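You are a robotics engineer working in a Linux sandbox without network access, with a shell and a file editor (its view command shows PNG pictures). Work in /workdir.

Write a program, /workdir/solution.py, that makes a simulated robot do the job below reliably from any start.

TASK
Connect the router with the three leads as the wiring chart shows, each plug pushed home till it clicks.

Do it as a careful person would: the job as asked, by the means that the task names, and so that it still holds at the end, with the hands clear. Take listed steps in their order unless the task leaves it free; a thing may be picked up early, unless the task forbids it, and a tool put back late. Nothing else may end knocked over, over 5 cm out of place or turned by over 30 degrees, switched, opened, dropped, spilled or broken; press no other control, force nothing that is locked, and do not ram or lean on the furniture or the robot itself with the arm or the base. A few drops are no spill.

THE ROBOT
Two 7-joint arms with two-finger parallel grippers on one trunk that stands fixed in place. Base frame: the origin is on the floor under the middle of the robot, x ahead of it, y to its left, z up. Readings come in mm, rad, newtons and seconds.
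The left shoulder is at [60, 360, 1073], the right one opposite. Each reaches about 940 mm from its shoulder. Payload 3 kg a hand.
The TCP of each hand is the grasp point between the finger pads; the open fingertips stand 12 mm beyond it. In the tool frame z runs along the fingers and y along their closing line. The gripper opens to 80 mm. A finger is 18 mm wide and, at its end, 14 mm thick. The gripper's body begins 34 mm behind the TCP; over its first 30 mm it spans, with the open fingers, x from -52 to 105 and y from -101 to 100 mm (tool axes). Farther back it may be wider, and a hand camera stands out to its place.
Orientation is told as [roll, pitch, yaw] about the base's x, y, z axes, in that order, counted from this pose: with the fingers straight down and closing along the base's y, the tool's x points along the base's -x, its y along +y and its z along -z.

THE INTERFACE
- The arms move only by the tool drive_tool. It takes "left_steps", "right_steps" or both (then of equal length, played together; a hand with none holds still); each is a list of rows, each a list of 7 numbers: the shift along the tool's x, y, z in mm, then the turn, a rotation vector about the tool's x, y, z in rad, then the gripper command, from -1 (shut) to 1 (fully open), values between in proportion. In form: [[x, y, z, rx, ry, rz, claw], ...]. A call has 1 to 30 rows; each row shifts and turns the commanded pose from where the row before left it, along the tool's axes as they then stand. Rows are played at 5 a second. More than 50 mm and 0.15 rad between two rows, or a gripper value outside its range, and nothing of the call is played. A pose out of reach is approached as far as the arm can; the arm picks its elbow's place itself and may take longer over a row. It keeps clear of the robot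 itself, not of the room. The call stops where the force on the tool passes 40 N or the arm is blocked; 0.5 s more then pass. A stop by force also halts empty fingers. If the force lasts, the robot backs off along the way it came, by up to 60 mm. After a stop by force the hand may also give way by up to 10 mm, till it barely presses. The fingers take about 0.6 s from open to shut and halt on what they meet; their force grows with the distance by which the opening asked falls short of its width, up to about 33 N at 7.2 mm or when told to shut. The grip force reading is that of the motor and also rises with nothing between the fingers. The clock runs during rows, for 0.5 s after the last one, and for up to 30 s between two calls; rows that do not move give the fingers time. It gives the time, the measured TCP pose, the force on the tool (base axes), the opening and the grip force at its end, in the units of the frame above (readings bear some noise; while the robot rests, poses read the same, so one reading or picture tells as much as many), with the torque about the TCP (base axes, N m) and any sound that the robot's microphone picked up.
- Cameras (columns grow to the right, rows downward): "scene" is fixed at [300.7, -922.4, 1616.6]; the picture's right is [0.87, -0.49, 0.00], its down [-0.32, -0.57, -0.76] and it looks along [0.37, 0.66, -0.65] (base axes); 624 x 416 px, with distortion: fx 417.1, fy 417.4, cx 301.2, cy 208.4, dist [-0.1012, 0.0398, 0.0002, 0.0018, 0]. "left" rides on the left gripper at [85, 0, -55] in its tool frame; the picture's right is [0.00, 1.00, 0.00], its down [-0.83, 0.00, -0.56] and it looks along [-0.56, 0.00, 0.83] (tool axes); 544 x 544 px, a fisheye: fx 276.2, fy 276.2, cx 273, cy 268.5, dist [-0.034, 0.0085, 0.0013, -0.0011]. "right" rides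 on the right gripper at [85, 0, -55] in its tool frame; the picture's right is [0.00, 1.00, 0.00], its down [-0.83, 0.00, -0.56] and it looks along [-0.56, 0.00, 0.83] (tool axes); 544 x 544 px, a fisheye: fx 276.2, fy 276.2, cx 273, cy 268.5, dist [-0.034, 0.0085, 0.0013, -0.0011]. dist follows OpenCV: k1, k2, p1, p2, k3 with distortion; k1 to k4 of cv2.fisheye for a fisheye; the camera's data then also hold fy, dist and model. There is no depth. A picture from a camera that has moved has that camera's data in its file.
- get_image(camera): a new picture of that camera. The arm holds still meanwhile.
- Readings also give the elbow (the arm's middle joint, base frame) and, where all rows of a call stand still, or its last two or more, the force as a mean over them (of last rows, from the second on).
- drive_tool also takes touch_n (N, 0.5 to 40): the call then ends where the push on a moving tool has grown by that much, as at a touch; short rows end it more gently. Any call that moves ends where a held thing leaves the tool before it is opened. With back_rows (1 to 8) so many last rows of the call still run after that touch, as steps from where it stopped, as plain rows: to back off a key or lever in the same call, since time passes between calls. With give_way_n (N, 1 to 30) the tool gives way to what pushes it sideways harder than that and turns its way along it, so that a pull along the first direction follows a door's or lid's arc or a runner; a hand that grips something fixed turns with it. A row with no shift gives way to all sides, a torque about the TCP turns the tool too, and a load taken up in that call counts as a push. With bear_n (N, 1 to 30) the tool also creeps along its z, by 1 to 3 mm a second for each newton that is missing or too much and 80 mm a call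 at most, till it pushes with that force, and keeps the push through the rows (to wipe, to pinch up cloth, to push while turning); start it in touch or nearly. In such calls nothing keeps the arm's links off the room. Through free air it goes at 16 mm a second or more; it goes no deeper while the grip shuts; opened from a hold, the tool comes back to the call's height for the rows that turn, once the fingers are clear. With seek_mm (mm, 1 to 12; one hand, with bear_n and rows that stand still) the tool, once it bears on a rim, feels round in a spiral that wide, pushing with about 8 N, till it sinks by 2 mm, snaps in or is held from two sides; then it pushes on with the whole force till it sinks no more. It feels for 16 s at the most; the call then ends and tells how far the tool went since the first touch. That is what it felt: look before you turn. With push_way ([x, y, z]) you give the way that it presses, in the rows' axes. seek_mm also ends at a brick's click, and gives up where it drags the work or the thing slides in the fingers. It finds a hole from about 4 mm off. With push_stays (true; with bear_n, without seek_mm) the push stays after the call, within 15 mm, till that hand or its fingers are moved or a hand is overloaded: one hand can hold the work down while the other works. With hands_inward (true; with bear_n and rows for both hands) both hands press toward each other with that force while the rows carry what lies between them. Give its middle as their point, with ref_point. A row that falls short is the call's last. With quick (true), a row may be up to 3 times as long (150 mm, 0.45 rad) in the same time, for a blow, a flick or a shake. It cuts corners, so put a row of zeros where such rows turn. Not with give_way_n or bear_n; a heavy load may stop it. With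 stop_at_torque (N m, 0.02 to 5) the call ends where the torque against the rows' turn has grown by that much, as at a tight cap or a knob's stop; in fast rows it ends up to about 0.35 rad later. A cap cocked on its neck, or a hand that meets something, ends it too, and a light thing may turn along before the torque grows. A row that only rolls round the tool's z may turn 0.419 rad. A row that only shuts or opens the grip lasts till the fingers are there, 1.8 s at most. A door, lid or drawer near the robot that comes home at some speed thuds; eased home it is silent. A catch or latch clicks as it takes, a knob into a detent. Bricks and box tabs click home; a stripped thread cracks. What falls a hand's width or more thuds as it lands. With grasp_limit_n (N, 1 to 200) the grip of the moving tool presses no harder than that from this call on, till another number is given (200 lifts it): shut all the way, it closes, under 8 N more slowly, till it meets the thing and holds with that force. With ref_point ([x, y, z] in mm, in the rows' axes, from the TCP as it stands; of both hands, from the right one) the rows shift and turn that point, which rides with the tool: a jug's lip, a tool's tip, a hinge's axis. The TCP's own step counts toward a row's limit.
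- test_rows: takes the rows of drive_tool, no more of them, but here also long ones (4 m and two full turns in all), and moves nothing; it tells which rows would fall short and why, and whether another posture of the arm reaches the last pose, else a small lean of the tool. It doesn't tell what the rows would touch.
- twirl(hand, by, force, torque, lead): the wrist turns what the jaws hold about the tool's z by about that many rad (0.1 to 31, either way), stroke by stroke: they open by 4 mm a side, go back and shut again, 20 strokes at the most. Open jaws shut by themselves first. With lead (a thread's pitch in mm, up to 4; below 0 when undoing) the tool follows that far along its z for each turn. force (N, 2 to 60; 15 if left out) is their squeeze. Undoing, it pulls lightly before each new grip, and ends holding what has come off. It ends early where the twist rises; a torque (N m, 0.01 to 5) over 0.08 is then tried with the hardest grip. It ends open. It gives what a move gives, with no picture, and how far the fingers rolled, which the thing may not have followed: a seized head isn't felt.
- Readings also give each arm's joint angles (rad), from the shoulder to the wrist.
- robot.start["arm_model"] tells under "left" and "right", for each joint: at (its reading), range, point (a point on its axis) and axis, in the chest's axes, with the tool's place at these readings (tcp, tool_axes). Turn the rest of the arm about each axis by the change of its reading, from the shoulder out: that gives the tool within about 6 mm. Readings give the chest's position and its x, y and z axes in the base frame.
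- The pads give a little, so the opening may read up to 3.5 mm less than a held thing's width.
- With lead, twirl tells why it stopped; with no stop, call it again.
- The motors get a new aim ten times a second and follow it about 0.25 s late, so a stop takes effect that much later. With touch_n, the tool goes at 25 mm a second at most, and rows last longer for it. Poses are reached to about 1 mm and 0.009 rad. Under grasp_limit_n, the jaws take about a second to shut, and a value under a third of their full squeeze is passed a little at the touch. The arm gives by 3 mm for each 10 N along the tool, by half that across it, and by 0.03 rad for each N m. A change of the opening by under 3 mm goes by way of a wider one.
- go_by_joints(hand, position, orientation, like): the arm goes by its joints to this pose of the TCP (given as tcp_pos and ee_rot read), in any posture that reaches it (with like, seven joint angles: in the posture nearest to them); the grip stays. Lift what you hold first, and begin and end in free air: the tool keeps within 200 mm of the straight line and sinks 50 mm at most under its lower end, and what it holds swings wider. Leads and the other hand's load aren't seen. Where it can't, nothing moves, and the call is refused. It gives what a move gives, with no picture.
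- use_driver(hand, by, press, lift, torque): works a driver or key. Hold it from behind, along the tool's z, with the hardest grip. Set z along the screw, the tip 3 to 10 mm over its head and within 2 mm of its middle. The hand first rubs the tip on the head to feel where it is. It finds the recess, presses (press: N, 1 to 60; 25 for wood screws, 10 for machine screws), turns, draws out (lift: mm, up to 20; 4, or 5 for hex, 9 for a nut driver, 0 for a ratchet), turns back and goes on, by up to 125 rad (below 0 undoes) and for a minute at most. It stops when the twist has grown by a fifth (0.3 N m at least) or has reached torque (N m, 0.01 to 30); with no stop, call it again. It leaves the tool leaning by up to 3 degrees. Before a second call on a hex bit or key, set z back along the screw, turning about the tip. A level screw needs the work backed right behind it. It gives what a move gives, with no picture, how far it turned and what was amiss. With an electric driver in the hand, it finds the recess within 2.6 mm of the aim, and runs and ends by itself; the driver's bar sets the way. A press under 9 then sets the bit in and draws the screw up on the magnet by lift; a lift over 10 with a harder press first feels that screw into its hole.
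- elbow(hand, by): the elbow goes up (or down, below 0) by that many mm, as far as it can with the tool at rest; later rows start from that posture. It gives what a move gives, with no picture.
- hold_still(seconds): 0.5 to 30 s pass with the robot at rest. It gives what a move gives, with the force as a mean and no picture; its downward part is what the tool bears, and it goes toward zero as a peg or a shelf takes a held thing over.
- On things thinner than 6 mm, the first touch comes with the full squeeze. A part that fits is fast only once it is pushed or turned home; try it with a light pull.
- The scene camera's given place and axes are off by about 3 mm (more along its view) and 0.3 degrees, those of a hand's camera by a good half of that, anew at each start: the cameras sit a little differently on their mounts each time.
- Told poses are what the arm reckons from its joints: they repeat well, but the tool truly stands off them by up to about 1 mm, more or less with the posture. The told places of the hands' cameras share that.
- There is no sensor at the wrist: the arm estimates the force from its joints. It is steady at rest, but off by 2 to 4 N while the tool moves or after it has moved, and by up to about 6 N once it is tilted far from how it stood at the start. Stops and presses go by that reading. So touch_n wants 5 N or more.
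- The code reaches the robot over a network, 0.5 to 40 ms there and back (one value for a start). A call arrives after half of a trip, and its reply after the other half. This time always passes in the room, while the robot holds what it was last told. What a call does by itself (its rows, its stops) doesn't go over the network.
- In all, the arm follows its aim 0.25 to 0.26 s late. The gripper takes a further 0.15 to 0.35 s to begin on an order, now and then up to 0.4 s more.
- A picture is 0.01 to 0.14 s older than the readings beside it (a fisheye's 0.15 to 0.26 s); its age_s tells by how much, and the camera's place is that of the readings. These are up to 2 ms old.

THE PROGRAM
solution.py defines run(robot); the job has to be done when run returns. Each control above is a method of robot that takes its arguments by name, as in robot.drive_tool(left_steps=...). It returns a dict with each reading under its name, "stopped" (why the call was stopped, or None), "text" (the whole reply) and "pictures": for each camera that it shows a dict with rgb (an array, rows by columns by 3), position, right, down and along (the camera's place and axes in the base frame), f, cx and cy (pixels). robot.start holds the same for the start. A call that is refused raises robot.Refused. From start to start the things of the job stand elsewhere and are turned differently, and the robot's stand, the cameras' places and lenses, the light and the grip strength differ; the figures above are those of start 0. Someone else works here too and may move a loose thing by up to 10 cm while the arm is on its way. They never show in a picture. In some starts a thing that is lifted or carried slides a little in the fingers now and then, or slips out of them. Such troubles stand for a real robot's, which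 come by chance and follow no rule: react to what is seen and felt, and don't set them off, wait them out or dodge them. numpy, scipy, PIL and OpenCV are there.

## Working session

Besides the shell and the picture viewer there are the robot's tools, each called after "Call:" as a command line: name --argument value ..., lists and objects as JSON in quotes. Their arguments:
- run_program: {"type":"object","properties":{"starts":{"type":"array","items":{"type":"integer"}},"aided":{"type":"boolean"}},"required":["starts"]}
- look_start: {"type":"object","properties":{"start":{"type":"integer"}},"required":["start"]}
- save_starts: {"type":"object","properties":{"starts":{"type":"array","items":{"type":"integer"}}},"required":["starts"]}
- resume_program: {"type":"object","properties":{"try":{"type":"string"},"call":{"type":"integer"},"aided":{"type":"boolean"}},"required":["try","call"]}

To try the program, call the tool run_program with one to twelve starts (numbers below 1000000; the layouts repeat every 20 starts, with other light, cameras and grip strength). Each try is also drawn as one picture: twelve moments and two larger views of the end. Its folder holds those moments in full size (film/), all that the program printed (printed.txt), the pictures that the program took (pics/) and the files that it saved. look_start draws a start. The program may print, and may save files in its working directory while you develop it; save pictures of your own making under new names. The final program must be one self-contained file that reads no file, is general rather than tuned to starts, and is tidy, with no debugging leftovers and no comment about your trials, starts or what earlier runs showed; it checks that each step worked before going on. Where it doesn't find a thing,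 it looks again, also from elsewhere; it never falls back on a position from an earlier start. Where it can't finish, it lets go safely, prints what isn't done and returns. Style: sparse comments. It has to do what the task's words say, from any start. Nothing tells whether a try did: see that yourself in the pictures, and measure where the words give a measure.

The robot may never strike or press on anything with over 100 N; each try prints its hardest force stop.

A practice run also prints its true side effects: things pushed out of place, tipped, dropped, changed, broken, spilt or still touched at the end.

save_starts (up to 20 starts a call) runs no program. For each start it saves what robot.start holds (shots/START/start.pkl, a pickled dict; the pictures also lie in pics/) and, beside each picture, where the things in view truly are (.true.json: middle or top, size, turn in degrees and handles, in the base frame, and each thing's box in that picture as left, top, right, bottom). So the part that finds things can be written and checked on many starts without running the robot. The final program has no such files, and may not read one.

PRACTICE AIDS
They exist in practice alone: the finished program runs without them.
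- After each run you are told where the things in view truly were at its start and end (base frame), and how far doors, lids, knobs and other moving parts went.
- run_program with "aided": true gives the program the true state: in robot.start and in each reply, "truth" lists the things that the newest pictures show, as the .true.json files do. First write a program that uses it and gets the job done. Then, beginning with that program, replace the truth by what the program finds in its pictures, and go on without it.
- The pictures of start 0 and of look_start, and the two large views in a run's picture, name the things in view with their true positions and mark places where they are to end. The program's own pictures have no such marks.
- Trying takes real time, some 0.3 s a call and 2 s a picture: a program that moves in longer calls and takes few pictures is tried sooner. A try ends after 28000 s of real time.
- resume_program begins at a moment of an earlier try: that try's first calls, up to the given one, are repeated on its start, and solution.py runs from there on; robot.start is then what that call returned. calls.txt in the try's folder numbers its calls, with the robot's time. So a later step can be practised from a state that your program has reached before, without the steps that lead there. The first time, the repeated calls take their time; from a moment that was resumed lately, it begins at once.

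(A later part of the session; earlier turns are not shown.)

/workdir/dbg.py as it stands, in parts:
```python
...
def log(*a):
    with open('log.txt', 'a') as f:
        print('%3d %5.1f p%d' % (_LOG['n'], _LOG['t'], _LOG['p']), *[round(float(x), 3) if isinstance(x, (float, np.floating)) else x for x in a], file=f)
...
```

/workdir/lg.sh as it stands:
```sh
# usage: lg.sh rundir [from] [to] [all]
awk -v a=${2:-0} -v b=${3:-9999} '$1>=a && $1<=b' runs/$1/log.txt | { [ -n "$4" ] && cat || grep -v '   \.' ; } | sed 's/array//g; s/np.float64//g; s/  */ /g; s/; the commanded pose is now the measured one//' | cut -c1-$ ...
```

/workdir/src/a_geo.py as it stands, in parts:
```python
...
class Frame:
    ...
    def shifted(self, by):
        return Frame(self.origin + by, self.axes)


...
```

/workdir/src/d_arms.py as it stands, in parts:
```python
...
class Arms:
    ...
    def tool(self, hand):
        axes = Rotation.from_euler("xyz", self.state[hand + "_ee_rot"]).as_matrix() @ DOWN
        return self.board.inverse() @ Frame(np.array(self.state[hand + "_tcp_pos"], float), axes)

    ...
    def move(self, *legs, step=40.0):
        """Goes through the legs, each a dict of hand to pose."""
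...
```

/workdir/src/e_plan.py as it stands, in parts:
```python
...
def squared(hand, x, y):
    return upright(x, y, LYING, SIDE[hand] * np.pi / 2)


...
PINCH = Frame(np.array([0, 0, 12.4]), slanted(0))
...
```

Call:
run_program --starts '[40,41,44,46,48,49,50,51,52,56,57,58]' --aided true

```text
start 40: the program ran to its end; ended at 197 s after 154 calls; force stops 0; side effects: none; picture: runs/014_start40/film.png
truly, at the start (base frame, mm): blue lead middle [694.0, -12.0, 803.0]; blue plug middle [697.0, 180.0, 806.0], turned -1.0 degrees; blue plug middle [692.0, -205.0, 806.0], turned 179.0 degrees; yellow lead middle [598.0, 0.0, 803.0]; yellow plug middle [603.0, 193.0, 806.0], turned -1.0 degrees; yellow plug middle [594.0, -192.0, 806.0], turned 179.0 degrees; black lead middle [621.0, -152.0, 803.0]; black plug middle [632.0, 38.0, 806.0], turned -3.0 degrees; black plug middle [610.0, -343.0, 806.0], turned 177.0 degrees; remote control middle [720.0, -400.0, 809.0], turned 160.0 degrees
truly, at the end (base frame, mm): blue lead middle [783.0, 119.0, 962.0]; blue plug middle [783.0, 169.0, 859.0], turned 91.0 degrees; blue plug middle [782.0, 86.0, 859.0], turned 91.0 degrees; yellow lead middle [787.0, -60.0, 954.0]; yellow plug middle [783.0, 38.0, 859.0], turned 90.0 degrees; yellow plug middle [783.0, -143.0, 859.0], turned 91.0 degrees; black lead middle [785.0, -153.0, 955.0]; black plug middle [783.0, -58.0, 860.0], turned 90.0 degrees; black plug middle [783.0, -235.0, 860.0], turned 91.0 degrees; remote control middle [720.0, -400.0, 809.0], turned 160.0 degrees; folded blue t-shirt middle [652.0, 509.0, 771.0], turned -89.0 degrees; folded blue t-shirt middle [655.0, 513.0, 750.0], turned -91.0 degrees
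truly, parts that move: top sideboard drawer slides from 0 (shut) to 308 (open) mm: 0 at the start, 0 to 0 on the way, 0 at the end; left sideboard door turns from 0 (shut) to 108 (open) degrees: 0 at the start, 0 to 0 on the way, 0 at the end; middle sideboard drawer slides from 0 (shut) to 308 (open) mm: 0 at the start, 0 to 0 on the way, 0 at the end; yellow spray button slides from 0 (shut) to 5 (open) mm: -0 at the start, -0 to -0 on the way, -0 at the end

start 41: the program ran to its end; ended at 251 s after 189 calls; force stops 0; side effects: none; picture: runs/014_start41/film.png
truly, at the start (base frame, mm): blue lead middle [658.0, 3.0, 804.0]; blue plug middle [601.0, 185.0, 806.0], turned 12.0 degrees; blue plug middle [708.0, -181.0, 806.0], turned -171.0 degrees; yellow lead middle [654.0, -3.0, 803.0]; yellow plug middle [667.0, 188.0, 806.0], turned -7.0 degrees; yellow plug middle [666.0, -195.0, 806.0], turned -172.0 degrees; black lead middle [611.0, -84.0, 803.0]; black plug middle [631.0, 101.0, 807.0], turned -17.0 degrees; black plug middle [646.0, -270.0, 806.0], turned -161.0 degrees; remote control middle [720.0, -400.0, 809.0], turned 160.0 degrees; folded blue t-shirt middle [652.0, 508.0, 771.0], turned -89.0 degrees
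truly, at the end (base frame, mm): blue lead middle [786.0, 119.0, 962.0]; blue plug middle [783.0, 169.0, 858.0], turned 89.0 degrees; blue plug middle [783.0, 86.0, 858.0], turned 91.0 degrees; yellow lead middle [784.0, -60.0, 954.0]; yellow plug middle [783.0, 38.0, 859.0], turned 90.0 degrees; yellow plug middle [783.0, -143.0, 859.0], turned 90.0 degrees; black lead middle [787.0, -154.0, 955.0]; black plug middle [783.0, -58.0, 860.0], turned 90.0 degrees; black plug middle [783.0, -235.0, 860.0], turned 91.0 degrees; remote control middle [720.0, -400.0, 809.0], turned 160.0 degrees; folded blue t-shirt middle [652.0, 508.0, 771.0], turned -89.0 degrees
truly, parts that move: top sideboard drawer slides from 0 (shut) to 308 (open) mm: 0 at the start, 0 to 0 on the way, 0 at the end; left sideboard door turns from 0 (shut) to 108 (open) degrees: 0 at the start, 0 to 0 on the way, 0 at the end

start 44: the program ran to its end; ended at 291 s after 222 calls; force stops 0; side effects: none; picture: runs/014_start44/film.png
truly, at the start (base frame, mm): blue lead middle [712.0, -2.0, 803.0]; blue plug middle [702.0, 190.0, 806.0], turned 3.0 degrees; blue plug middle [732.0, -194.0, 806.0], turned -171.0 degrees; yellow lead middle [653.0, -1.0, 803.0]; yellow plug middle [641.0, 190.0, 806.0], turned 0.0 degrees; yellow plug middle [700.0, -186.0, 806.0], turned -159.0 degrees; black lead middle [620.0, -138.0, 803.0]; black plug middle [614.0, 53.0, 806.0], turned 3.0 degrees; black plug middle [631.0, -329.0, 806.0], turned -177.0 degrees; remote control middle [720.0, -400.0, 809.0], turned 160.0 degrees; folded blue t-shirt middle [652.0, 509.0, 771.0], turned -89.0 degrees
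truly, at the end (base frame, mm): blue lead middle [786.0, 119.0, 962.0]; blue plug middle [783.0, 169.0, 859.0], turned 89.0 degrees; blue plug middle [783.0, 86.0, 858.0], turned 91.0 degrees; yellow lead middle [784.0, -59.0, 954.0]; yellow plug middle [783.0, 38.0, 859.0], turned 89.0 degrees; yellow plug middle [782.0, -143.0, 859.0], turned 89.0 degrees; black lead middle [786.0, -154.0, 955.0]; black plug middle [783.0, -58.0, 860.0], turned 89.0 degrees; black plug middle [783.0, -235.0, 860.0], turned 90.0 degrees; remote control middle [720.0, -400.0, 809.0], turned 160.0 degrees; folded blue t-shirt middle [652.0, 509.0, 771.0], turned -89.0 degrees; folded blue t-shirt middle [655.0, 513.0, 750.0], turned -91.0 degrees
truly, parts that move: top sideboard drawer slides from 0 (shut) to 308 (open) mm: 0 at the start, 0 to 0 on the way, 0 at the end; left sideboard door turns from 0 (shut) to 108 (open) degrees: 0 at the start, 0 to 0 on the way, 0 at the end; middle sideboard drawer slides from 0 (shut) to 308 (open) mm: 0 at the start, 0 to 0 on the way, 0 at the end

start 46: the program ran to its end; ended at 341 s after 255 calls; force stops 0; side effects: none; picture: runs/014_start46/film.png
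truly, at the start (base frame, mm): blue lead middle [693.0, 15.0, 803.0]; blue plug middle [672.0, 206.0, 806.0], turned 6.0 degrees; blue plug middle [714.0, -176.0, 806.0], turned -174.0 degrees; yellow lead middle [641.0, -10.0, 803.0]; yellow plug middle [609.0, 180.0, 806.0], turned 9.0 degrees; yellow plug middle [672.0, -199.0, 806.0], turned -171.0 degrees; black lead middle [620.0, -109.0, 803.0]; black plug middle [582.0, 78.0, 806.0], turned 18.0 degrees; black plug middle [634.0, -299.0, 806.0], turned -178.0 degrees; remote control middle [720.0, -400.0, 809.0], turned 160.0 degrees; folded blue t-shirt middle [652.0, 508.0, 771.0], turned -89.0 degrees
truly, at the end (base frame, mm): blue lead middle [798.0, 111.0, 959.0]; blue plug middle [783.0, 169.0, 859.0], turned 90.0 degrees; blue plug middle [783.0, 86.0, 859.0], turned 91.0 degrees; yellow lead middle [785.0, -61.0, 954.0]; yellow plug middle [783.0, 38.0, 858.0], turned 91.0 degrees; yellow plug middle [783.0, -143.0, 859.0], turned 91.0 degrees; black lead middle [787.0, -154.0, 955.0]; black plug middle [783.0, -58.0, 860.0], turned 91.0 degrees; black plug middle [783.0, -235.0, 860.0], turned 91.0 degrees; remote control middle [720.0, -400.0, 809.0], turned 160.0 degrees; folded blue t-shirt middle [652.0, 508.0, 771.0], turned -89.0 degrees
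truly, parts that move: top sideboard drawer slides from 0 (shut) to 308 (open) mm: 0 at the start, 0 to 0 on the way, 0 at the end; left sideboard door turns from 0 (shut) to 108 (open) degrees: 0 at the start, 0 to 0 on the way, 0 at the end; yellow spray button slides from 0 (shut) to 5 (open) mm: -0 at the start, -0 to -0 on the way, -0 at the end
Trying again: the plug slipped out of the right hand
Trying again: the plug slipped out of the right hand
Trying again: the plug slipped out of the right hand

start 48: the program ran to its end; ended at 227 s after 176 calls; force stops 0; side effects: none; picture: runs/014_start48/film.png
truly, at the start (base frame, mm): blue lead middle [702.0, -48.0, 803.0]; blue plug middle [692.0, 144.0, 806.0], turned 3.0 degrees; blue plug middle [711.0, -240.0, 806.0], turned -177.0 degrees; yellow lead middle [652.0, -7.0, 803.0]; yellow plug middle [637.0, 185.0, 806.0], turned 4.0 degrees; yellow plug middle [666.0, -199.0, 806.0], turned -176.0 degrees; black lead middle [600.0, -18.0, 803.0]; black plug middle [605.0, 173.0, 806.0], turned -2.0 degrees; black plug middle [594.0, -209.0, 806.0], turned 178.0 degrees; folded blue t-shirt middle [652.0, 509.0, 771.0], turned -89.0 degrees; remote control middle [720.0, -400.0, 809.0], turned 160.0 degrees; folded blue t-shirt middle [655.0, 513.0, 750.0], turned -91.0 degrees
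truly, at the end (base frame, mm): blue lead middle [786.0, 120.0, 962.0]; blue plug middle [783.0, 169.0, 858.0], turned 90.0 degrees; blue plug middle [783.0, 86.0, 859.0], turned 90.0 degrees; yellow lead middle [786.0, -60.0, 954.0]; yellow plug middle [783.0, 38.0, 859.0], turned 90.0 degrees; yellow plug middle [783.0, -142.0, 858.0], turned 90.0 degrees; black lead middle [789.0, -154.0, 955.0]; black plug middle [783.0, -58.0, 860.0], turned 90.0 degrees; black plug middle [783.0, -235.0, 860.0], turned 90.0 degrees; remote control middle [720.0, -400.0, 809.0], turned 160.0 degrees; folded blue t-shirt middle [652.0, 509.0, 771.0], turned -89.0 degrees
truly, parts that move: top sideboard drawer slides from 0 (shut) to 308 (open) mm: 0 at the start, 0 to 0 on the way, 0 at the end; yellow spray button slides from 0 (shut) to 5 (open) mm: -0 at the start, -0 to -0 on the way, -0 at the end; left sideboard door turns from 0 (shut) to 108 (open) degrees: 0 at the start, 0 to 0 on the way, 0 at the end

start 49: the program ran to its end; ended at 229 s after 181 calls; force stops 0; side effects: none; picture: runs/014_start49/film.png
truly, at the start (base frame, mm): blue lead middle [660.0, -104.0, 803.0]; blue plug middle [669.0, 89.0, 806.0], turned -3.0 degrees; blue plug middle [651.0, -296.0, 806.0], turned 177.0 degrees; yellow lead middle [604.0, -72.0, 803.0]; yellow plug middle [622.0, 119.0, 806.0], turned -5.0 degrees; yellow plug middle [586.0, -264.0, 806.0], turned 175.0 degrees; black lead middle [571.0, -170.0, 803.0]; black plug middle [582.0, 20.0, 806.0], turned -4.0 degrees; black plug middle [558.0, -360.0, 806.0], turned 176.0 degrees; remote control middle [670.0, -450.0, 809.0], turned 160.0 degrees
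truly, at the end (base frame, mm): blue lead middle [735.0, 69.0, 962.0]; blue plug middle [733.0, 119.0, 858.0], turned 90.0 degrees; blue plug middle [733.0, 36.0, 859.0], turned 92.0 degrees; yellow lead middle [736.0, -109.0, 954.0]; yellow plug middle [733.0, -12.0, 858.0], turned 90.0 degrees; yellow plug middle [733.0, -192.0, 858.0], turned 90.0 degrees; black lead middle [738.0, -204.0, 955.0]; black plug middle [733.0, -108.0, 860.0], turned 91.0 degrees; black plug middle [733.0, -285.0, 860.0], turned 90.0 degrees; remote control middle [670.0, -450.0, 809.0], turned 160.0 degrees; folded blue t-shirt middle [602.0, 458.0, 771.0], turned -89.0 degrees
truly, parts that move: top sideboard drawer slides from 0 (shut) to 308 (open) mm: 0 at the start, 0 to 0 on the way, 0 at the end; left sideboard door turns from 0 (shut) to 108 (open) degrees: 0 at the start, 0 to 0 on the way, 0 at the end

start 50: the program ran to its end; ended at 211 s after 168 calls; force stops 0; side effects: none; picture: runs/014_start50/film.png
truly, at the start (base frame, mm): blue lead middle [716.0, 19.0, 803.0]; blue plug middle [721.0, 211.0, 806.0], turned -1.0 degrees; blue plug middle [711.0, -174.0, 806.0], turned 179.0 degrees; yellow lead middle [678.0, -15.0, 803.0]; yellow plug middle [674.0, 178.0, 806.0], turned 1.0 degrees; yellow plug middle [680.0, -207.0, 806.0], turned -179.0 degrees; black lead middle [601.0, -107.0, 803.0]; black plug middle [595.0, 83.0, 806.0], turned 2.0 degrees; black plug middle [606.0, -298.0, 806.0], turned -178.0 degrees; remote control middle [720.0, -350.0, 809.0], turned 160.0 degrees
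truly, at the end (base frame, mm): blue lead middle [786.0, 170.0, 962.0]; blue plug middle [783.0, 220.0, 858.0], turned 90.0 degrees; blue plug middle [783.0, 137.0, 859.0], turned 90.0 degrees; yellow lead middle [787.0, -10.0, 954.0]; yellow plug middle [783.0, 88.0, 858.0], turned 90.0 degrees; yellow plug middle [783.0, -92.0, 858.0], turned 90.0 degrees; black lead middle [789.0, -104.0, 955.0]; black plug middle [783.0, -8.0, 860.0], turned 90.0 degrees; black plug middle [783.0, -185.0, 860.0], turned 90.0 degrees; remote control middle [720.0, -350.0, 809.0], turned 160.0 degrees; folded blue t-shirt middle [652.0, 559.0, 771.0], turned -89.0 degrees
truly, parts that move: top sideboard drawer slides from 0 (shut) to 308 (open) mm: 0 at the start, 0 to 0 on the way, 0 at the end; left sideboard door turns from 0 (shut) to 108 (open) degrees: 0 at the start, 0 to 0 on the way, 0 at the end; middle sideboard drawer slides from 0 (shut) to 308 (open) mm: 0 at the start, 0 to 0 on the way, 0 at the end; yellow spray button slides from 0 (shut) to 5 (open) mm: -0 at the start, -0 to -0 on the way, -0 at the end

start 51: the program ran to its end; ended at 446 s after 328 calls; force stops 0; side effects: none; picture: runs/014_start51/film.png
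truly, at the start (base frame, mm): blue lead middle [660.0, 62.0, 803.0]; blue plug middle [594.0, 242.0, 806.0], turned 19.0 degrees; blue plug middle [698.0, -123.0, 806.0], turned -179.0 degrees; yellow lead middle [645.0, 69.0, 805.0]; yellow plug middle [674.0, 258.0, 806.0], turned -13.0 degrees; yellow plug middle [647.0, -123.0, 806.0], turned -171.0 degrees; black lead middle [608.0, -27.0, 803.0]; black plug middle [601.0, 164.0, 806.0], turned 2.0 degrees; black plug middle [614.0, -217.0, 806.0], turned -178.0 degrees; remote control middle [720.0, -350.0, 809.0], turned 160.0 degrees
truly, at the end (base frame, mm): blue lead middle [788.0, 170.0, 962.0]; blue plug middle [783.0, 219.0, 859.0], turned 91.0 degrees; blue plug middle [783.0, 136.0, 858.0], turned 91.0 degrees; yellow lead middle [782.0, -19.0, 952.0]; yellow plug middle [783.0, 88.0, 859.0], turned 91.0 degrees; yellow plug middle [783.0, -93.0, 858.0], turned 90.0 degrees; black lead middle [787.0, -104.0, 955.0]; black plug middle [783.0, -8.0, 860.0], turned 89.0 degrees; black plug middle [783.0, -185.0, 860.0], turned 90.0 degrees; remote control middle [720.0, -350.0, 809.0], turned 160.0 degrees; folded blue t-shirt middle [652.0, 559.0, 771.0], turned -89.0 degrees
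truly, parts that move: top sideboard drawer slides from 0 (shut) to 308 (open) mm: 0 at the start, 0 to 0 on the way, 0 at the end; yellow spray button slides from 0 (shut) to 5 (open) mm: -0 at the start, -0 to -0 on the way, -0 at the end; left sideboard door turns from 0 (shut) to 108 (open) degrees: 0 at the start, 0 to 0 on the way, 0 at the end
Trying again: the plug slipped out of the left hand

start 52: the program ran to its end; ended at 228 s after 181 calls; force stops 0; side effects: none; picture: runs/014_start52/film.png
truly, at the start (base frame, mm): blue lead middle [717.0, 11.0, 803.0]; blue plug middle [717.0, 204.0, 806.0], turned 0.0 degrees; blue plug middle [718.0, -181.0, 806.0], turned -180.0 degrees; yellow lead middle [656.0, -15.0, 803.0]; yellow plug middle [671.0, 177.0, 806.0], turned -5.0 degrees; yellow plug middle [640.0, -207.0, 806.0], turned 175.0 degrees; black lead middle [611.0, -115.0, 803.0]; black plug middle [594.0, 75.0, 806.0], turned 5.0 degrees; black plug middle [627.0, -305.0, 806.0], turned -175.0 degrees; remote control middle [720.0, -400.0, 809.0], turned 160.0 degrees
truly, at the end (base frame, mm): blue lead middle [785.0, 120.0, 962.0]; blue plug middle [783.0, 169.0, 859.0], turned 90.0 degrees; blue plug middle [783.0, 86.0, 858.0], turned 90.0 degrees; yellow lead middle [785.0, -60.0, 954.0]; yellow plug middle [783.0, 38.0, 858.0], turned 90.0 degrees; yellow plug middle [783.0, -143.0, 858.0], turned 92.0 degrees; black lead middle [788.0, -154.0, 955.0]; black plug middle [783.0, -58.0, 860.0], turned 90.0 degrees; black plug middle [783.0, -235.0, 860.0], turned 91.0 degrees; remote control middle [720.0, -400.0, 809.0], turned 160.0 degrees; folded blue t-shirt middle [652.0, 508.0, 771.0],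 turned -89.0 degrees; folded blue t-shirt middle [655.0, 512.0, 750.0], turned -91.0 degrees
truly, parts that move: top sideboard drawer slides from 0 (shut) to 308 (open) mm: 0 at the start, 0 to 0 on the way, 0 at the end; left sideboard door turns from 0 (shut) to 108 (open) degrees: 0 at the start, 0 to 0 on the way, 0 at the end; yellow spray button slides from 0 (shut) to 5 (open) mm: -0 at the start, -0 to -0 on the way, -0 at the end

start 56: the program ran to its end; ended at 363 s after 276 calls; force stops 0; side effects: none; picture: runs/014_start56/film.png
truly, at the start (base frame, mm): blue lead middle [700.0, 64.0, 803.0]; blue plug middle [684.0, 256.0, 806.0], turned 5.0 degrees; blue plug middle [716.0, -128.0, 806.0], turned -175.0 degrees; yellow lead middle [643.0, 39.0, 803.0]; yellow plug middle [640.0, 232.0, 806.0], turned 1.0 degrees; yellow plug middle [645.0, -153.0, 806.0], turned -179.0 degrees; black lead middle [601.0, -91.0, 803.0]; black plug middle [609.0, 100.0, 806.0], turned -3.0 degrees; black plug middle [592.0, -281.0, 806.0], turned 177.0 degrees; remote control middle [720.0, -350.0, 809.0], turned 160.0 degrees
truly, at the end (base frame, mm): blue lead middle [787.0, 169.0, 962.0]; blue plug middle [783.0, 219.0, 858.0], turned 90.0 degrees; blue plug middle [783.0, 136.0, 859.0], turned 90.0 degrees; yellow lead middle [787.0, -12.0, 954.0]; yellow plug middle [783.0, 88.0, 859.0], turned 90.0 degrees; yellow plug middle [783.0, -93.0, 859.0], turned 90.0 degrees; black lead middle [789.0, -104.0, 955.0]; black plug middle [783.0, -8.0, 860.0], turned 89.0 degrees; black plug middle [783.0, -185.0, 860.0], turned 91.0 degrees; remote control middle [720.0, -350.0, 809.0], turned 160.0 degrees; folded blue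 t-shirt middle [652.0, 558.0, 771.0], turned -89.0 degrees
truly, parts that move: top sideboard drawer slides from 0 (shut) to 308 (open) mm: 0 at the start, 0 to 0 on the way, 0 at the end; yellow spray button slides from 0 (shut) to 5 (open) mm: -0 at the start, -0 to -0 on the way, -0 at the end; left sideboard door turns from 0 (shut) to 108 (open) degrees: 0 at the start, 0 to 0 on the way, 0 at the end
Trying again: the plug slipped out of the right hand
Trying again: the plug slipped out of the left hand
Trying again: the plug slipped out of the left hand

start 57: the program ran to its end; ended at 422 s after 314 calls; force stops 0; side effects: none; picture: runs/014_start57/film.png
truly, at the start (base frame, mm): blue lead middle [702.0, 163.0, 803.0]; blue plug middle [721.0, 355.0, 806.0], turned -5.0 degrees; blue plug middle [684.0, -28.0, 806.0], turned 175.0 degrees; yellow lead middle [608.0, 146.0, 803.0]; yellow plug middle [596.0, 337.0, 806.0], turned 7.0 degrees; yellow plug middle [578.0, -40.0, 806.0], turned 160.0 degrees; black lead middle [646.0, 79.0, 803.0]; black plug middle [642.0, 269.0, 806.0], turned 1.0 degrees; black plug middle [648.0, -112.0, 806.0], turned 179.0 degrees; remote control middle [720.0, -250.0, 809.0], turned 160.0 degrees; wiring chart middle [878.0, -442.0, 933.0], turned -90.0 degrees
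truly, at the end (base frame, mm): blue lead middle [779.0, 268.0, 961.0]; blue plug middle [782.0, 319.0, 859.0], turned 89.0 degrees; blue plug middle [782.0, 236.0, 859.0], turned -90.0 degrees; yellow lead middle [789.0, 90.0, 954.0]; yellow plug middle [783.0, 188.0, 858.0], turned 90.0 degrees; yellow plug middle [783.0, 7.0, 858.0], turned 88.0 degrees; black lead middle [787.0, -4.0, 955.0]; black plug middle [783.0, 92.0, 860.0], turned 90.0 degrees; black plug middle [783.0, -85.0, 860.0], turned 89.0 degrees; remote control middle [720.0, -250.0, 809.0], turned 160.0 degrees; folded blue t-shirt middle [652.0, 659.0, 771.0], turned -89.0 degrees
truly, parts that move: top sideboard drawer slides from 0 (shut) to 308 (open) mm: 0 at the start, 0 to 0 on the way, 0 at the end; left sideboard door turns from 0 (shut) to 108 (open) degrees: 0 at the start, 0 to 0 on the way, 0 at the end
Trying again: the plug slipped out of the left hand
Trying again: the plug slipped out of the left hand
Trying again: the plug slipped out of the left hand
Trying again: the plug slipped out of the right hand

start 58: the program ran to its end; ended at 211 s after 168 calls; force stops 0; side effects: none; picture: runs/014_start58/film.png
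truly, at the start (base frame, mm): blue lead middle [706.0, 68.0, 803.0]; blue plug middle [708.0, 260.0, 806.0], turned -1.0 degrees; blue plug middle [704.0, -125.0, 806.0], turned 179.0 degrees; yellow lead middle [665.0, 67.0, 803.0]; yellow plug middle [669.0, 260.0, 806.0], turned -1.0 degrees; yellow plug middle [661.0, -125.0, 806.0], turned 179.0 degrees; black lead middle [600.0, -52.0, 803.0]; black plug middle [602.0, 139.0, 806.0], turned -1.0 degrees; black plug middle [598.0, -243.0, 806.0], turned 179.0 degrees; remote control middle [720.0, -300.0, 809.0], turned 160.0 degrees; folded blue t-shirt middle [652.0, 609.0, 771.0], turned -89.0 degrees
truly, at the end (base frame, mm): blue lead middle [785.0, 219.0, 962.0]; blue plug middle [783.0, 269.0, 859.0], turned 90.0 degrees; blue plug middle [783.0, 186.0, 859.0], turned 90.0 degrees; yellow lead middle [784.0, 40.0, 954.0]; yellow plug middle [783.0, 138.0, 859.0], turned 90.0 degrees; yellow plug middle [783.0, -43.0, 858.0], turned 90.0 degrees; black lead middle [787.0, -54.0, 955.0]; black plug middle [783.0, 42.0, 860.0], turned 90.0 degrees; black plug middle [783.0, -135.0, 860.0], turned 90.0 degrees; remote control middle [720.0, -300.0, 809.0], turned 160.0 degrees; folded blue t-shirt middle [652.0, 609.0, 771.0], turned -89.0 degrees
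truly, parts that move: top sideboard drawer slides from 0 (shut) to 308 (open) mm: 0 at the start, 0 to 0 on the way, 0 at the end; left sideboard door turns from 0 (shut) to 108 (open) degrees: 0 at the start, 0 to 0 on the way, 0 at the end; yellow spray button slides from 0 (shut) to 5 (open) mm: -0 at the start, -0 to -0 on the way, -0 at the end
```

```bash
cd /workdir; for s in 51 57; do echo == $s; W=210 sh lg.sh 014_start$s | grep -v " look \| hold " | sed "s/'whole', //g; s/'', //g" ; done; echo; cat runs/013_*/log.txt runs/014_*/log.txt | grep " insert " | awk '{print $NF}' | sort | uniq -c; grep -h "HEARD" runs/013_*/log.txt runs/014_*/log.txt | sed 's/.*HEARD//' | sort | uniq -c
```

```text
== 51
 22 16.3 p8 board [783.2 87. 846.3] []
 26 18.7 p10 leads [('black', [([-181.6, 76.5, 91.2]), ([-168.3, -305.5, -87.8])]), ('yellow', [([-109.2, 168.2, 76.7]), ([-135.8, -209.7, -81. ])]), ('blue', 'covered', [([-1
 26 18.7 p10 cramped ['left'] {} {'left': ([-200. , 68.5, -39.5])}
 42 41.3 p13 leads [('black', [([-198.7, 67.9, 91.1]), ([-166.2, -311.6, -85. ])]), ('yellow', [([-109.4, 167.8, 76.7]), ([-135.9, -209.8, -81.1])]), ('blue', 'covered', [([-1
 64 72.8 p16 insert left POWER 0 [ 0.1 -0.1 0.2] True
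 73 87.1 p17 insert right OUT 0 [-0.2 0.6 -0.7] True
 80 93.5 p19 leads [('yellow', [([-109.5, 168.2, 76.4]), ([-135.9, -209.7, -81. ])]), ('blue', 'covered', [([-188.7, 152.5, 109.3]), ([ -85. , -209.3, -88.9])])]
 80 93.5 p19 cramped ['left'] {'left': (([-102.5, 152.1, -43. ]), (36.44859813084112))} {'left': ([-152. , 176.2, -39.5])}
 91 106.9 p22 leads [('yellow', [([-150.4, 172.2, 94. ]), ([-136.2, -209.2, -86.4])]), ('blue', 'covered', [([-188.6, 152.5, 109.3]), ([ -85.1, -209.2, -89.1])])]
113 136.9 p25 PRINT Trying again: the plug slipped out of the left hand
128 156.8 p29 leads [('yellow', [([-180.3, -358.5, -95.3])]), ('blue', 'covered', [([-188.5, 152.5, 109.3]), ([ -85. , -209.3, -89.1])])]
128 156.8 p29 stretch yellow right [-196. -326. -39.5]
149 188.4 p34 leads [('yellow', [([-198.5, -326. , -100.1])]), ('blue', [([-188.6, 152.3, 109.2]), ([ -84.9, -209.4, -89.2])])]
149 188.4 p34 stretch yellow right [-196. -326. -39.5]
170 219.9 p39 leads [('yellow', [([-197.7, -327.3, -98.1])]), ('blue', [([-188.5, 152.5, 109.2]), ([ -85.1, -209.3, -89.2])])]
170 219.9 p39 stretch yellow right [-200. -310. -39.5]
191 251.2 p44 leads [('yellow', [([-200. , -310.9, -96.4])]), ('blue', 'covered', [([-188.5, 152.2, 109.3]), ([ -85. , -209.2, -89.3])])]
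191 251.2 p44 stretch yellow right [-200. -318. -39.5]
208 278.9 p47 leads [('yellow', [([-55.1, 24.3, 90.5]), ([-199.1, -318.2, -91.7])]), ('blue', 'covered', [([-188.7, 152.7, 109.3]), ([ -84.8, -209.2, -89.3])])]
208 278.9 p47 stretch yellow right [-176. -366. -39.5]
225 301.6 p50 leads [('yellow', [([-88.2, -1. , 99.9]), ([-176.1, -365.5, -91.5])]), ('blue', 'covered', [([-188.6, 152.5, 109.2]), ([ -84.9, -209.4, -88.7])])]
225 301.6 p50 cramped ['left'] {} {'left': ([-172. , 7. , -39.5])}
241 323.1 p53 leads [('yellow', [([-176. , 6.9, 112.3]), ([-176.8, -366.8, -83.3])]), ('blue', [([-188.4, 152.6, 109.5]), ([ -85. , -209.2, -89.1])])]
263 353.2 p56 insert left LAN 1 0 [ 0.8 -0.1 0.5] True
272 368.5 p57 insert right media LAN 0 [-0.9 0.9 1.2] True
279 375.1 p59 leads [('blue', [([-188.7, 152.5, 109.3]), ([ -85.1, -209.4, -89. ])])]
279 375.1 p59 cramped ['right'] {'right': (([ -74.9, -195.2, -43. ]), (84.11214953271028))} {}
290 390.1 p62 leads [('blue', [([-188.4, 153.5, 112.7]), ([-174.2, -211. , -111.8])])]
312 422.2 p65 insert left modem LAN 0 [-1.1 -0.3 0.8] True
321 438.2 p66 insert right WAN 0 [-0.7 1.6 0.5] True
== 57
 22 18.0 p8 board [783.2 187.9 846.3] [('blue', 'right')]
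 26 20.4 p10 leads [('yellow', [([-186. , 146.4, 96.9]), ([-204.3, -226.3, -109.8])]), ('black', [([-140. , 81.6, 89.6]), ([-134.9, -300. , -90.5])]), ('blue', [([-61.8, 1
 48 52.3 p13 insert left LAN 1 0 [ 0.1 -1. 0. ] True
 57 66.5 p14 insert right media LAN 0 [-0.7 0.3 -0.4] True
 64 73.2 p16 leads [('black', [([-140.1, 81.6, 89.6]), ([-134.8, -300. , -89.9])]), ('blue', [([-61.9, 165.2, 83.3]), ([ -98.9, -215. , -95.5])])]
 64 73.2 p16 cramped ['right'] {'right': (([-125.3, -286. , -43. ]), (39.25233644859813))} {'right': ([-152. , -300. , -39.5])}
 75 86.6 p19 leads [('black', [([-140.2, 81.6, 90.2]), ([-178.5, -295.5, -104.6])]), ('blue', [([-61.9, 165.4, 83.4]), ([ -98.7, -215.2, -95.5])])]
 97 117.8 p22 insert left POWER 0 [-0.2 -0. -1.1] True
106 131.7 p23 insert right OUT 0 [-0.2 -0.4 1. ] True
113 138.8 p25 leads [('blue', [([-61.9, 165.4, 83.7]), ([ -99. , -215. , -95.4])])]
113 138.8 p25 cramped ['left', 'right'] {'left': (([-53. , 150.4, -39.3]), (106.54205607476635)), 'right': (([ -87.2, -202.1, -43. ]), (72.89719626168224))} {}
127 155.1 p29 leads [('blue', [([-174.6, 150.5, 121.2]), ([-177.4, -200.6, -120.7])])]
145 178.0 p31 PRINT Trying again: the plug slipped out of the left hand
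156 195.3 p33 leads [('blue', [([-151.3, 30.7, 81.1]), ([-165. , -350.4, -90.4])])]
174 219.2 p35 PRINT Trying again: the plug slipped out of the left hand
185 235.7 p37 leads [('blue', [([-139.7, 30. , 77.8]), ([-163.4, -349.9, -89.7])])]
194 249.0 p38 PRINT Trying again: the plug slipped out of the left hand
201 260.6 p40 leads [('blue', [([-135.6, 19.8, 74.7]), ([-163.5, -358.4, -88.9])])]
201 260.6 p40 stretch blue right [-168. -310. -39.5]
218 284.6 p43 leads [('blue', [([-121.1, 69.2, 77.5]), ([-168.8, -309.5, -90.3])])]
218 284.6 p43 cramped ['left'] {'left': (([-113.9, 53.3, -43. ]), (50.467289719626166))} {'left': ([-152. , 69.2, -39.5])}
229 297.8 p46 leads [('blue', [([-174.6, 72.2, 92.3]), ([-168.7, -308.5, -92.7])])]
247 320.8 p48 PRINT Trying again: the plug slipped out of the right hand
258 338.6 p50 leads [('blue', [([-162.9, 159.3, 92.9]), ([-111. , -216.3, -72.9])])]
258 338.6 p50 cramped ['right'] {'right': (([-105.1, -199.9, -43. ]), (61.6822429906542))} {}
269 352.2 p53 leads [('blue', [([-162.4, 159.7, 95.7]), ([-179.7, -220.4, -97.5])])]
291 382.4 p56 insert left modem LAN 0 [-1.3 -0.5 -1.1] True
307 412.8 p57 insert left WAN 0 [-1. 0. -0.3] True

    147 True
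      3  pop
    147  snap
      1  thud
```

```bash
cd /workdir && grep -l thud runs/013_*/log.txt runs/014_*/log.txt; W=200 sh lg.sh 014_start51 108 210 a | grep -v "\.hold\|look" | sed 's/bla\[[^ ]* [^ ]* [^ ]* //g; s/blu\[[^ ]* [^ ]* [^ ]* //g; s/rem\[[^ ]* [^ ]* [^ ]*//g' | head -70; ls runs/014_start51/pics | head -80 | tr '\n' ' '; cat h.py | head -60
```

```text
runs/014_start57/log.txt
108 130.6 p24 .drive l [703.9, 88.2, 907.6] w14.4 F[-0.8, -2.3, 0.6] r [620.2, -170.6, 879.5] w14.4 F[-0.2, 0.0, 2.3] 
109 132.3 p24 .drive l [772.4, 87.7, 905.9] w14.4 F[0.5, -1.4, 2.5] 
111 133.3 p25 .truth left  yel[783, 88, 899]y90t1 yel[622, -167, 868]y156t
111 133.3 p25 hold left 14.4 [ 0.6 0.5 -4.5] -1.038 0.008
112 134.6 p25 .drive l [774.5, 86.7, 891.9] w6.8 F[4.0, -2.7, 13.1] 
113 136.9 p25 .drive l [774.4, 86.4, 891.9] w25.9 F[0.8, -0.1, 0.7] 
113 136.9 p25 PRINT Trying again: the plug slipped out of the left hand
114 140.6 p25 .drive l [602.6, 487.0, 1007.0] w25.9 F[0.5, 0.0, 0.0] 
115 142.0 p25 .drive r [604.4, -252.5, 843.8] w14.4 F[3.7, 7.3, 1.3] 
116 143.5 p25 .drive r [600.5, -269.7, 824.7] w14.4 F[0.9, -0.6, 1.0] 
117 144.3 p25 .drive {'touch_n': 10} r [602.4, -266.7, 818.0] w14.4 F[-1.5, -1.2, 4.2] 
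118 145.6 p25 .drive r [601.8, -266.0, 818.3] w26.3 F[-0.4, -1.1, 4.1] 
119 146.4 p25 .drive r [602.2, -266.3, 835.6] w26.3 F[-1.0, -1.3, 1.5] 
120 147.9 p25 .drive r [602.4, -254.7, 892.5] w26.3 F[-3.1, 1.0, 2.9] 
121 150.8 p25 .drive l [671.8, 217.2, 975.6] w79.9 F[-1.3, 0.3, 0.1] r [672.7, -164.3, 977.0] w79.9 F[-0.3, -1.7, 2.0] 
123 151.8 p26 .truth left  yel[784, 48, 855]y-8t90 yel[602, -273, 807]y174
124 151.8 p27 .truth right  yel[784, 48, 855]y-8t90 yel[602, -273, 807]y17
125 155.7 p27 .drive l [658.7, 77.1, 996.6] w79.9 F[0.0, -0.6, -1.0] r [657.8, -282.9, 996.2] w79.9 F[0.0, -2.4, 1.6] 
127 156.8 p28 .truth left  yel[784, 48, 855]y-8t90 yel[602, -273, 807]y174
128 156.8 p29 .truth right  yel[784, 48, 855]y-8t90 yel[602, -273, 807]y17
128 156.8 p29 leads [('yellow', '', '', [([-180.3, -358.5, -95.3])]), ('blue', 'whole', 'covered', [([-188.5, 152.5, 109.3]), ([ -85. , -209.3, -89.1])])]
128 156.8 p29 stretch yellow right [-196. -326. -39.5]
129 162.2 p29 .drive l [603.3, 485.8, 1016.1] w79.9 F[-0.4, -0.8, -0.4] r [602.7, -271.6, 864.5] w24.8 F[0.6, -2.3, 1.9] 
131 163.2 p30 .truth right  yel[784, 48, 855]y-8t90 yel[602, -273, 807]y17
132 165.7 p30 .drive {'touch_n': 10} r [601.5, -271.0, 818.9] w24.8 F[1.2, -1.7, 4.2] 
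133 167.0 p30 .drive r [601.5, -271.0, 819.0] w14.0 F[1.9, -3.0, 3.7] 
134 168.0 p30 .drive r [602.3, -270.9, 844.0] w14.0 F[-0.4, -1.4, 0.3] 
135 171.7 p30 .drive r [606.3, -98.2, 1098.7] w14.0 F[-0.5, -0.8, -0.2] 
136 174.6 p30 .drive r [585.4, -229.4, 844.8] w14.0 F[0.3, 0.0, 3.4] 
137 175.3 p30 .drive r [586.1, -237.7, 826.8] w14.0 F[1.3, -0.3, 4.4] 
138 176.1 p30 .drive {'touch_n': 10} r [586.4, -238.8, 819.5] w14.0 F[-2.2, -0.8, 1.3] 
139 177.5 p30 .drive r [586.5, -238.5, 819.6] w25.9 F[2.2, -1.6, 2.6] 
140 178.2 p30 .drive r [586.0, -238.3, 836.6] w25.9 F[1.0, -1.0, 4.2] 
141 179.1 p30 .drive r [586.6, -228.6, 894.9] w25.9 F[0.4, -2.6, 0.8] 
142 182.8 p30 .drive l [672.7, 219.0, 977.7] w79.9 F[0.9, -0.5, 0.8] r [672.4, -161.0, 975.9] w79.9 F[-0.4, -3.7, 1.6] 
144 183.8 p31 .truth left  yel[775, 72, 856]y-15t90 yel[584, -240, 809]y17
145 183.8 p32 .truth right  yel[775, 72, 856]y-15t90 yel[584, -240, 809]y1
146 187.4 p32 .drive l [657.4, 77.4, 995.7] w79.9 F[-1.5, -0.3, -1.2] r [658.2, -281.9, 996.5] w79.9 F[1.6, -2.3, 2.1] 
148 188.4 p33 .truth left  yel[775, 72, 856]y-15t90 yel[584, -240, 809]y17
149 188.4 p34 .truth right  yel[775, 72, 856]y-15t90 yel[584, -240, 809]y1
149 188.4 p34 leads [('yellow', '', '', [([-198.5, -326. , -100.1])]), ('blue', 'whole', '', [([-188.6, 152.3, 109.2]), ([ -84.9, -209.4, -89.2])])]
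149 188.4 p34 stretch yellow right [-196. -326. -39.5]
150 193.6 p34 .drive l [603.5, 485.8, 1015.7] w79.9 F[0.7, -1.0, -1.0] r [583.3, -239.9, 864.3] w25.2 F[-0.7, -2.4, 1.4] 
152 194.6 p35 .truth right  yel[775, 72, 856]y-15t90 yel[584, -240, 809]y1
153 197.1 p35 .drive {'touch_n': 10} r [584.0, -237.7, 819.1] w25.2 F[0.1, -0.6, 4.5] 
154 198.7 p35 .drive r [583.9, -237.8, 819.0] w14.0 F[-0.2, 0.4, 2.0] 
155 199.6 p35 .drive r [584.3, -237.3, 843.6] w14.0 F[1.6, -1.0, 1.5] 
156 203.1 p35 .drive r [607.0, -99.6, 1099.4] w14.0 F[-0.3, -0.8, 1.8] 
157 206.2 p35 .drive r [585.5, -227.8, 843.6] w14.0 F[-1.2, 1.7, 1.8] 
158 206.9 p35 .drive r [586.0, -237.6, 827.3] w14.0 F[0.5, -1.4, 3.4] 
159 207.7 p35 .drive {'touch_n': 10} r [586.5, -238.7, 820.1] w14.0 F[-0.7, -3.7, 1.3] 
160 208.9 p35 .drive r [586.6, -238.7, 820.1] w25.9 F[-0.2, -3.4, 2.3] 
161 209.6 p35 .drive r [585.6, -238.7, 836.8] w25.9 F[-0.9, -0.5, 1.2] 
162 210.7 p35 .drive r [586.1, -228.5, 894.0] w25.9 F[-0.4, 0.5, 1.5] 
163 214.3 p35 .drive l [675.1, 217.4, 976.7] w79.9 F[-1.4, 1.7, 0.3] r [673.4, -162.1, 976.0] w79.9 F[1.0, -1.3, 0.6] 
165 215.3 p36 .truth left  yel[766, 76, 857]y-15t94 yel[585, -242, 808]y17
166 215.3 p37 .truth right  yel[766, 76, 857]y-15t94 yel[585, -242, 808]y1
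167 218.8 p37 .drive l [658.1, 77.5, 996.8] w79.9 F[0.4, 0.2, -1.8] r [657.2, -282.0, 995.8] w79.9 F[1.7, -2.1, 3.0] 
169 219.9 p38 .truth left  yel[766, 76, 857]y-15t94 yel[585, -242, 808]y17
170 219.9 p39 .truth right  yel[766, 76, 857]y-15t94 yel[585, -242, 808]y1
170 219.9 p39 leads [('yellow', '', '', [([-197.7, -327.3, -98.1])]), ('blue', 'whole', '', [([-188.5, 152.5, 109.2]), ([ -85.1, -209.3, -89.2])])]
170 219.9 p39 stretch yellow right [-200. -310. -39.5]
171 225.1 p39 .drive l [604.2, 486.3, 1018.2] w79.9 F[-0.6, -0.4, -1.1] r [584.8, -240.6, 864.3] w24.5 F[-0.8, -2.0, 0.8] 
173 226.1 p40 .truth right  yel[766, 76, 857]y-15t94 yel[585, -242, 808]y1
174 228.6 p40 .drive {'touch_n': 10} r [584.3, -240.4, 819.3] w24.5 F[-0.1, -1.6, 2.3] 
175 229.9 p40 .drive r [584.4, -240.3, 819.5] w14.0 F[0.6, -1.1, 2.3] 
176 230.9 p40 .drive r [584.9, -240.8, 843.7] w14.0 F[0.1, -0.9, 1.3] 
177 234.6 p40 .drive r [603.2, -82.8, 1099.5] w13.7 F[0.0, -1.8, 2.0] 
178 237.5 p40 .drive r [582.2, -213.6, 845.2] w13.7 F[-0.3, -2.4, 2.0] 
179 238.2 p40 .drive r [582.7, -221.4, 828.1] w13.7 F[0.6, -0.8, 1.4] 
000_left.json 000_left.png 000_right.json 000_right.png 000_scene.json 000_scene.png 004_left.json 004_left.png 005_right.json 005_right.png 009_left.json 009_left.png 010_right.json 010_right.png 013_left.json 013_left.png 014_right.json 014_right.png 018_left.json 018_left.png 019_right.json 019_right.png 028_left.json 028_left.png 029_right.json 029_right.png 033_left.json 033_left.png 048_left.json 048_left.png 049_right.json 049_right.png 053_left.json 053_left.png 062_right.json 062_right.png 074_left.json 074_left.png 085_right.json 085_right.png 095_left.json 095_left.png 096_right.json 096_right.png 100_left.json 100_left.png 108_left.json 108_left.png 109_right.json 109_right.png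 113_left.json 113_left.png 122_right.json 122_right.png 133_left.json 133_left.png 147_left.json 147_left.png 148_right.json 148_right.png 151_left.json 151_left.png 152_right.json 152_right.png 156_right.json 156_right.png 171_left.json 171_left.png 172_right.json 172_right.png 175_left.json 175_left.png 176_right.json 176_right.png 180_right.json 180_right.png 194_left.json 194_left.png 195_right.json 195_right.png import json,glob,cv2,numpy as np,pickle,time,sys
src=''.join(open(f).read() for f in sorted(glob.glob('/workdir/src/*.py')))
exec(compile(src,'solution','exec'))
from tools import mont
np.set_printoptions(precision=1,suppress=True,linewidth=200)
SH={**{s:(0,0) for s in(0,1,2,4,6,8,12)},**{s:(0,50) for s in(3,10,11,13,14,16,19)},**{s:(0,100) for s in(5,15,18)},17:(0,150),7:(-50,-50),9:(-50,-50)}
def TO(s): return np.array([783+SH[s%20][0],38+SH[s%20][1],846.])
def lp(f):
    p=json.load(open(f[:-4]+'.json')); p['rgb']=cv2.imread(f)[:,:,::-1].copy(); return p
CAMF=Frame(np.array([85,0,-55.]),Rotation.from_matrix(np.array([[0,1,0],[-.827,0,-.562],[-.562,0,.827]]).T).as_matrix())
def mkview(h,p,op=80):
    c=Frame(np.array(p['position'],float),Rotation.from_matrix(np.array([p['right'],p['down'],p['along']]).T).as_matrix())
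    return View(h,p,c@CAMF.inverse(),op)
def lv(f,op=80): return mkview('left' if 'left' in f else 'right',lp(f),op)
def runviews(d): return [lv(f) for f in sorted(glob.glob(d+'/pics/*.png')) if 'scene' not in f]
import re
def pic(d,n):
    fs=[f for f in sorted(glob.glob(f'runs/{d}/pics/*.png')) if not f.split('/')[-1].startswith('000_')]
    return fs[n-1]
def calib(d):
    import os
    c=f'v/cal_{d}.pkl'
    if not os.path.exists(c):
        vs=[lv(pic(d,n)) for n in range(1,9)]
        s=int(d.split('start')[1]); b,m,hs=fit_board(vs,upright(*TO(s),0))
        pickle.dump((b.origin,b.axes,{k:(x.origin,x.axes) for k,x in m.items()},hs),open(c,'wb'))
    o,a,m,hs=pickle.load(open(c,'rb'))
    return Frame(o,a),{k:Frame(*x) for k,x in m.items()},hs
_W={}
def bview(d,n,op=80):
    b,m,hs=calib(d); v=lv(pic(d,n),op); v.camera=b.inverse()@v.told@m[v.hand]
    if d not in _W:
        _W[d]={}
        for k in (9,10): bview(d,k)
    _W[d][v.hand]=add_colours(v,_W[d].get(v.hand)); v.tool=v.camera@CAMF.inverse()
    return v
def overlay(v,colour,pose,r=70,s=3):
    c=v.project(pose.origin).astype(int); u0,v0=np.clip(c-r,0,544-2*r)
    a=np.uint8(v.rgb[v0:v0+2*r,u0:u0+2*r]); b=np.uint8(255*(v.colours[colour]*(0.4+0.6*v.free))[v0:v0+2*r,u0:u0+2*r])
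    out=[]
    for im in (a,np.dstack([b]*3)):
        im=cv2.resize(im,None,fx=s,fy=s,interpolation=cv2.INTER_CUBIC)
        for part in (box(-14,14,WIDTH[colour]/2,6.5),RELIEF):
            p=((v.project(pose@part)-[u0,v0]+0.5)*s).astype(np.int32); cv2.polylines(im,[cv2.convexHull(p)],True,(255,0,0),1)
        out.append(im)
    return out
```

```bash
cd /workdir && cat mkexp.sh; cat e1.py; sed -n 1,60p kin.py; W=220 sh lg.sh 014_start57 140 250 a | grep -B3 -A3 "thud" | head -20; sed -n 108,130p runs/014_start51/calls.txt | cut -c1-120
```

```text
# usage: mkexp.sh rundir expfile   (practice only: experiment appended to the sources)
cd /workdir; python3 - "$1" "$2" <<'P'
import sys
from h import *
b,m,hs=calib(sys.argv[1])
cal=repr((b.origin.tolist(),b.axes.tolist(),{k:(x.origin.tolist(),x.axes.tolist()) for k,x in m.items()},{k:v.tolist() for k,v in hs.items()}))
bview(sys.argv[1],9); import h
wood=repr({k:v.tolist() for k,v in h._W[sys.argv[1]].items()})
pre=f'''
def resumed(robot):
    job=Job(robot); o,a,m,hs={cal}
    job.arms.board=Frame(np.array(o),np.array(a)); job.arms.mounts={{k:Frame(*map(np.array,x)) for k,x in m.items()}}
    job.holes={{k:np.array(v) for k,v in hs.items()}}; job.arms.wood={{k:np.float32(v) for k,v in {wood}.items()}}
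    for hand in HANDS: job.arms.opening[hand]=0.0 if job.arms.width(hand)<18 else job.arms.width(hand)
    return job
def see(job,tag,colour):
    job.arms.robot.hold_still(seconds=0.8)
    t=job.arms.robot.get_image(camera='scene').get('truth'); t=t['things'] if isinstance(t,dict) else t
    log('SEE',tag,' '.join(f"{{(np.array(x['centre'])-job.arms.board.origin).round().astype(int).tolist()}}y{{x['yaw']:.0f}}t{{x['tilt']}}" for x in t if x['name']==colour+' plug'))
'''
open('solution.py','w').write(src+pre+open(sys.argv[2]).read()+open('dbg.py').read())
P
def run(robot):
    job=resumed(robot); arms=job.arms; c='yellow'
    see(job,'start',c)
    arms.grip('right',30.0); see(job,'dropped',c)
    arms.move({'right':arms.tool('right').shifted(Z*60)},{'right':ASIDE['right']})
    grip=job.seated('LAN 1')@GRASP
    arms.opening['left']=25.0
    arms.move({'left':grip@upright(0,0,-60,0)}); arms.lower('left',grip); arms.grip('left',0.0)
    arms.move({'left':grip.shifted(Z*28)},step=8); see(job,'out',c)
    arms.move({'left':grip.shifted([-70,0,42])})
    place=squared('left',-150,150)
    arms.move({'left':(place@RAISED).shifted([0,-120,40])}); see(job,'turned',c)
    arms.move({'left':place@RAISED},step=20); see(job,'dragged',c)
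    arms.move({'left':(place@GRASP).shifted(Z*2)},step=20); see(job,'flat',c)
    for hgt in (100,200,260,320,380):
        arms.move({'left':(place@GRASP).shifted([0,-0.5*hgt,hgt])},step=20); see(job,hgt,c)
    for hgt in (260,150,70,2):
        arms.move({'left':(place@GRASP).shifted([0,-0.5*hgt,hgt])},step=20); see(job,hgt,c)
    arms.grip('left',26.0); see(job,'let go',c)
import numpy as np, pickle
from scipy.spatial.transform import Rotation as Rot
from lib0 import *
class Arm:
    def __init__(s, start, h):
        m=start['arm_model'][h]; C=np.array(start['chest axes']).T; c=np.array(start['chest position'])
        s.at=np.array(m['at']); s.lo,s.hi=np.array(m['range']).T
        s.pt=np.array(m['point'])@C.T+c; s.ax=np.array(m['axis'])@C.T; s.ax/=np.linalg.norm(s.ax,axis=1)[:,None]
        s.tcp=C@np.array(m['tcp'])+c; s.R=C@np.array(m['tool_axes']).T
    def fk(s,q):
        R=np.eye(3); t=np.zeros(3); P=[];A=[]
        for i in range(7):
            P.append(R@s.pt[i]+t); A.append(R@s.ax[i])
            a=s.ax[i]; d=q[i]-s.at[i]; K=np.array([[0,-a[2],a[1]],[a[2],0,-a[0]],[-a[1],a[0],0]])
            Q=np.eye(3)+np.sin(d)*K+(1-np.cos(d))*K@K
            t=t+R@(s.pt[i]-Q@s.pt[i]); R=R@Q
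        return R@s.tcp+t,R@s.R,np.array(P),np.array(A)
    def ik(s,p,R,q,n=60):
        q=np.array(q,float)
        for _ in range(n):
            x,Q,P,A=s.fk(q)
            e=np.r_[(p-x)/300,Rot.from_matrix(R@Q.T).as_rotvec()]
            if np.abs(e).max()<1e-3: return q
            J=np.r_[np.cross(A,x-P).T/300,A.T]
            dq=J.T@np.linalg.solve(J@J.T+1e-3*np.eye(6),e)
            q=np.clip(q+dq*min(1,0.4/np.abs(dq).max()),s.lo,s.hi)
        return None
173 217.4 p35 .drive l [703.7, 318.6, 906.4] w3.4 F[-1.3, -2.5, -1.0] r [619.0, 70.4, 928.6] w14.3 F[3.1, 0.7, -0.7] 
174 219.2 p35 .drive l [703.7, 318.5, 906.3] w26.4 F[-1.8, -1.5, -1.0] 
174 219.2 p35 PRINT Trying again: the plug slipped out of the left hand
175 222.4 p35 .drive l [604.1, 587.8, 1016.4] w26.4 F[-0.4, -0.8, 0.1] HEARD thud
176 225.1 p35 .drive r [618.8, -179.4, 844.4] w14.3 F[0.9, 1.0, 1.1] 
177 226.7 p35 .drive r [619.1, -169.2, 826.3] w14.3 F[1.5, 0.3, 0.5] 
178 227.4 p35 .drive {'touch_n': 10} r [619.1, -169.1, 819.9] w14.3 F[2.8, 0.9, 0.9] 
108 130.6 s drive_tool
109 132.3 s drive_tool
110 133.3 s hold_still
111 133.3 s get_image
112 134.6 s drive_tool
113 136.9 s drive_tool
114 140.6 s drive_tool
115 142.0 s drive_tool
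116 143.5 s drive_tool
117 144.3 s drive_tool
118 145.6 s drive_tool
119 146.4 s drive_tool
120 147.9 s drive_tool
121 150.8 s drive_tool
122 151.8 s hold_still
123 151.8 s get_image
124 152.0 s get_image
125 155.7 s drive_tool
126 156.8 s hold_still
127 156.8 s get_image
128 156.9 s get_image
129 162.2 s drive_tool
130 163.2 s hold_still
```

```bash
cd /workdir && cat > e2.py <<'E'
def run(robot):
    job=resumed(robot); arms=job.arms; c='yellow'; h='right'
    see(job,'start',c)
    def go(u,v,w,tag,step=30):
        try: arms.move({h:(squared(h,u,v).shifted(Z*w))@PINCH},step=step)
        except Trouble as t: log('TROUBLE',t,arms.tool(h).origin)
        see(job,(tag,u,v,w),c)
    go(-176,-186,280,'via')
    for w in (330,370,410,450,490): go(-176,-186,w,'up')
    go(-176,-186,410,'down')
    for k in (0.25,0.5,0.75,0.93): go(-176,-186-164*k,410*(1-k),'lay')
E
sh mkexp.sh 014_start51 e2.py
```

```text
(no output)
```

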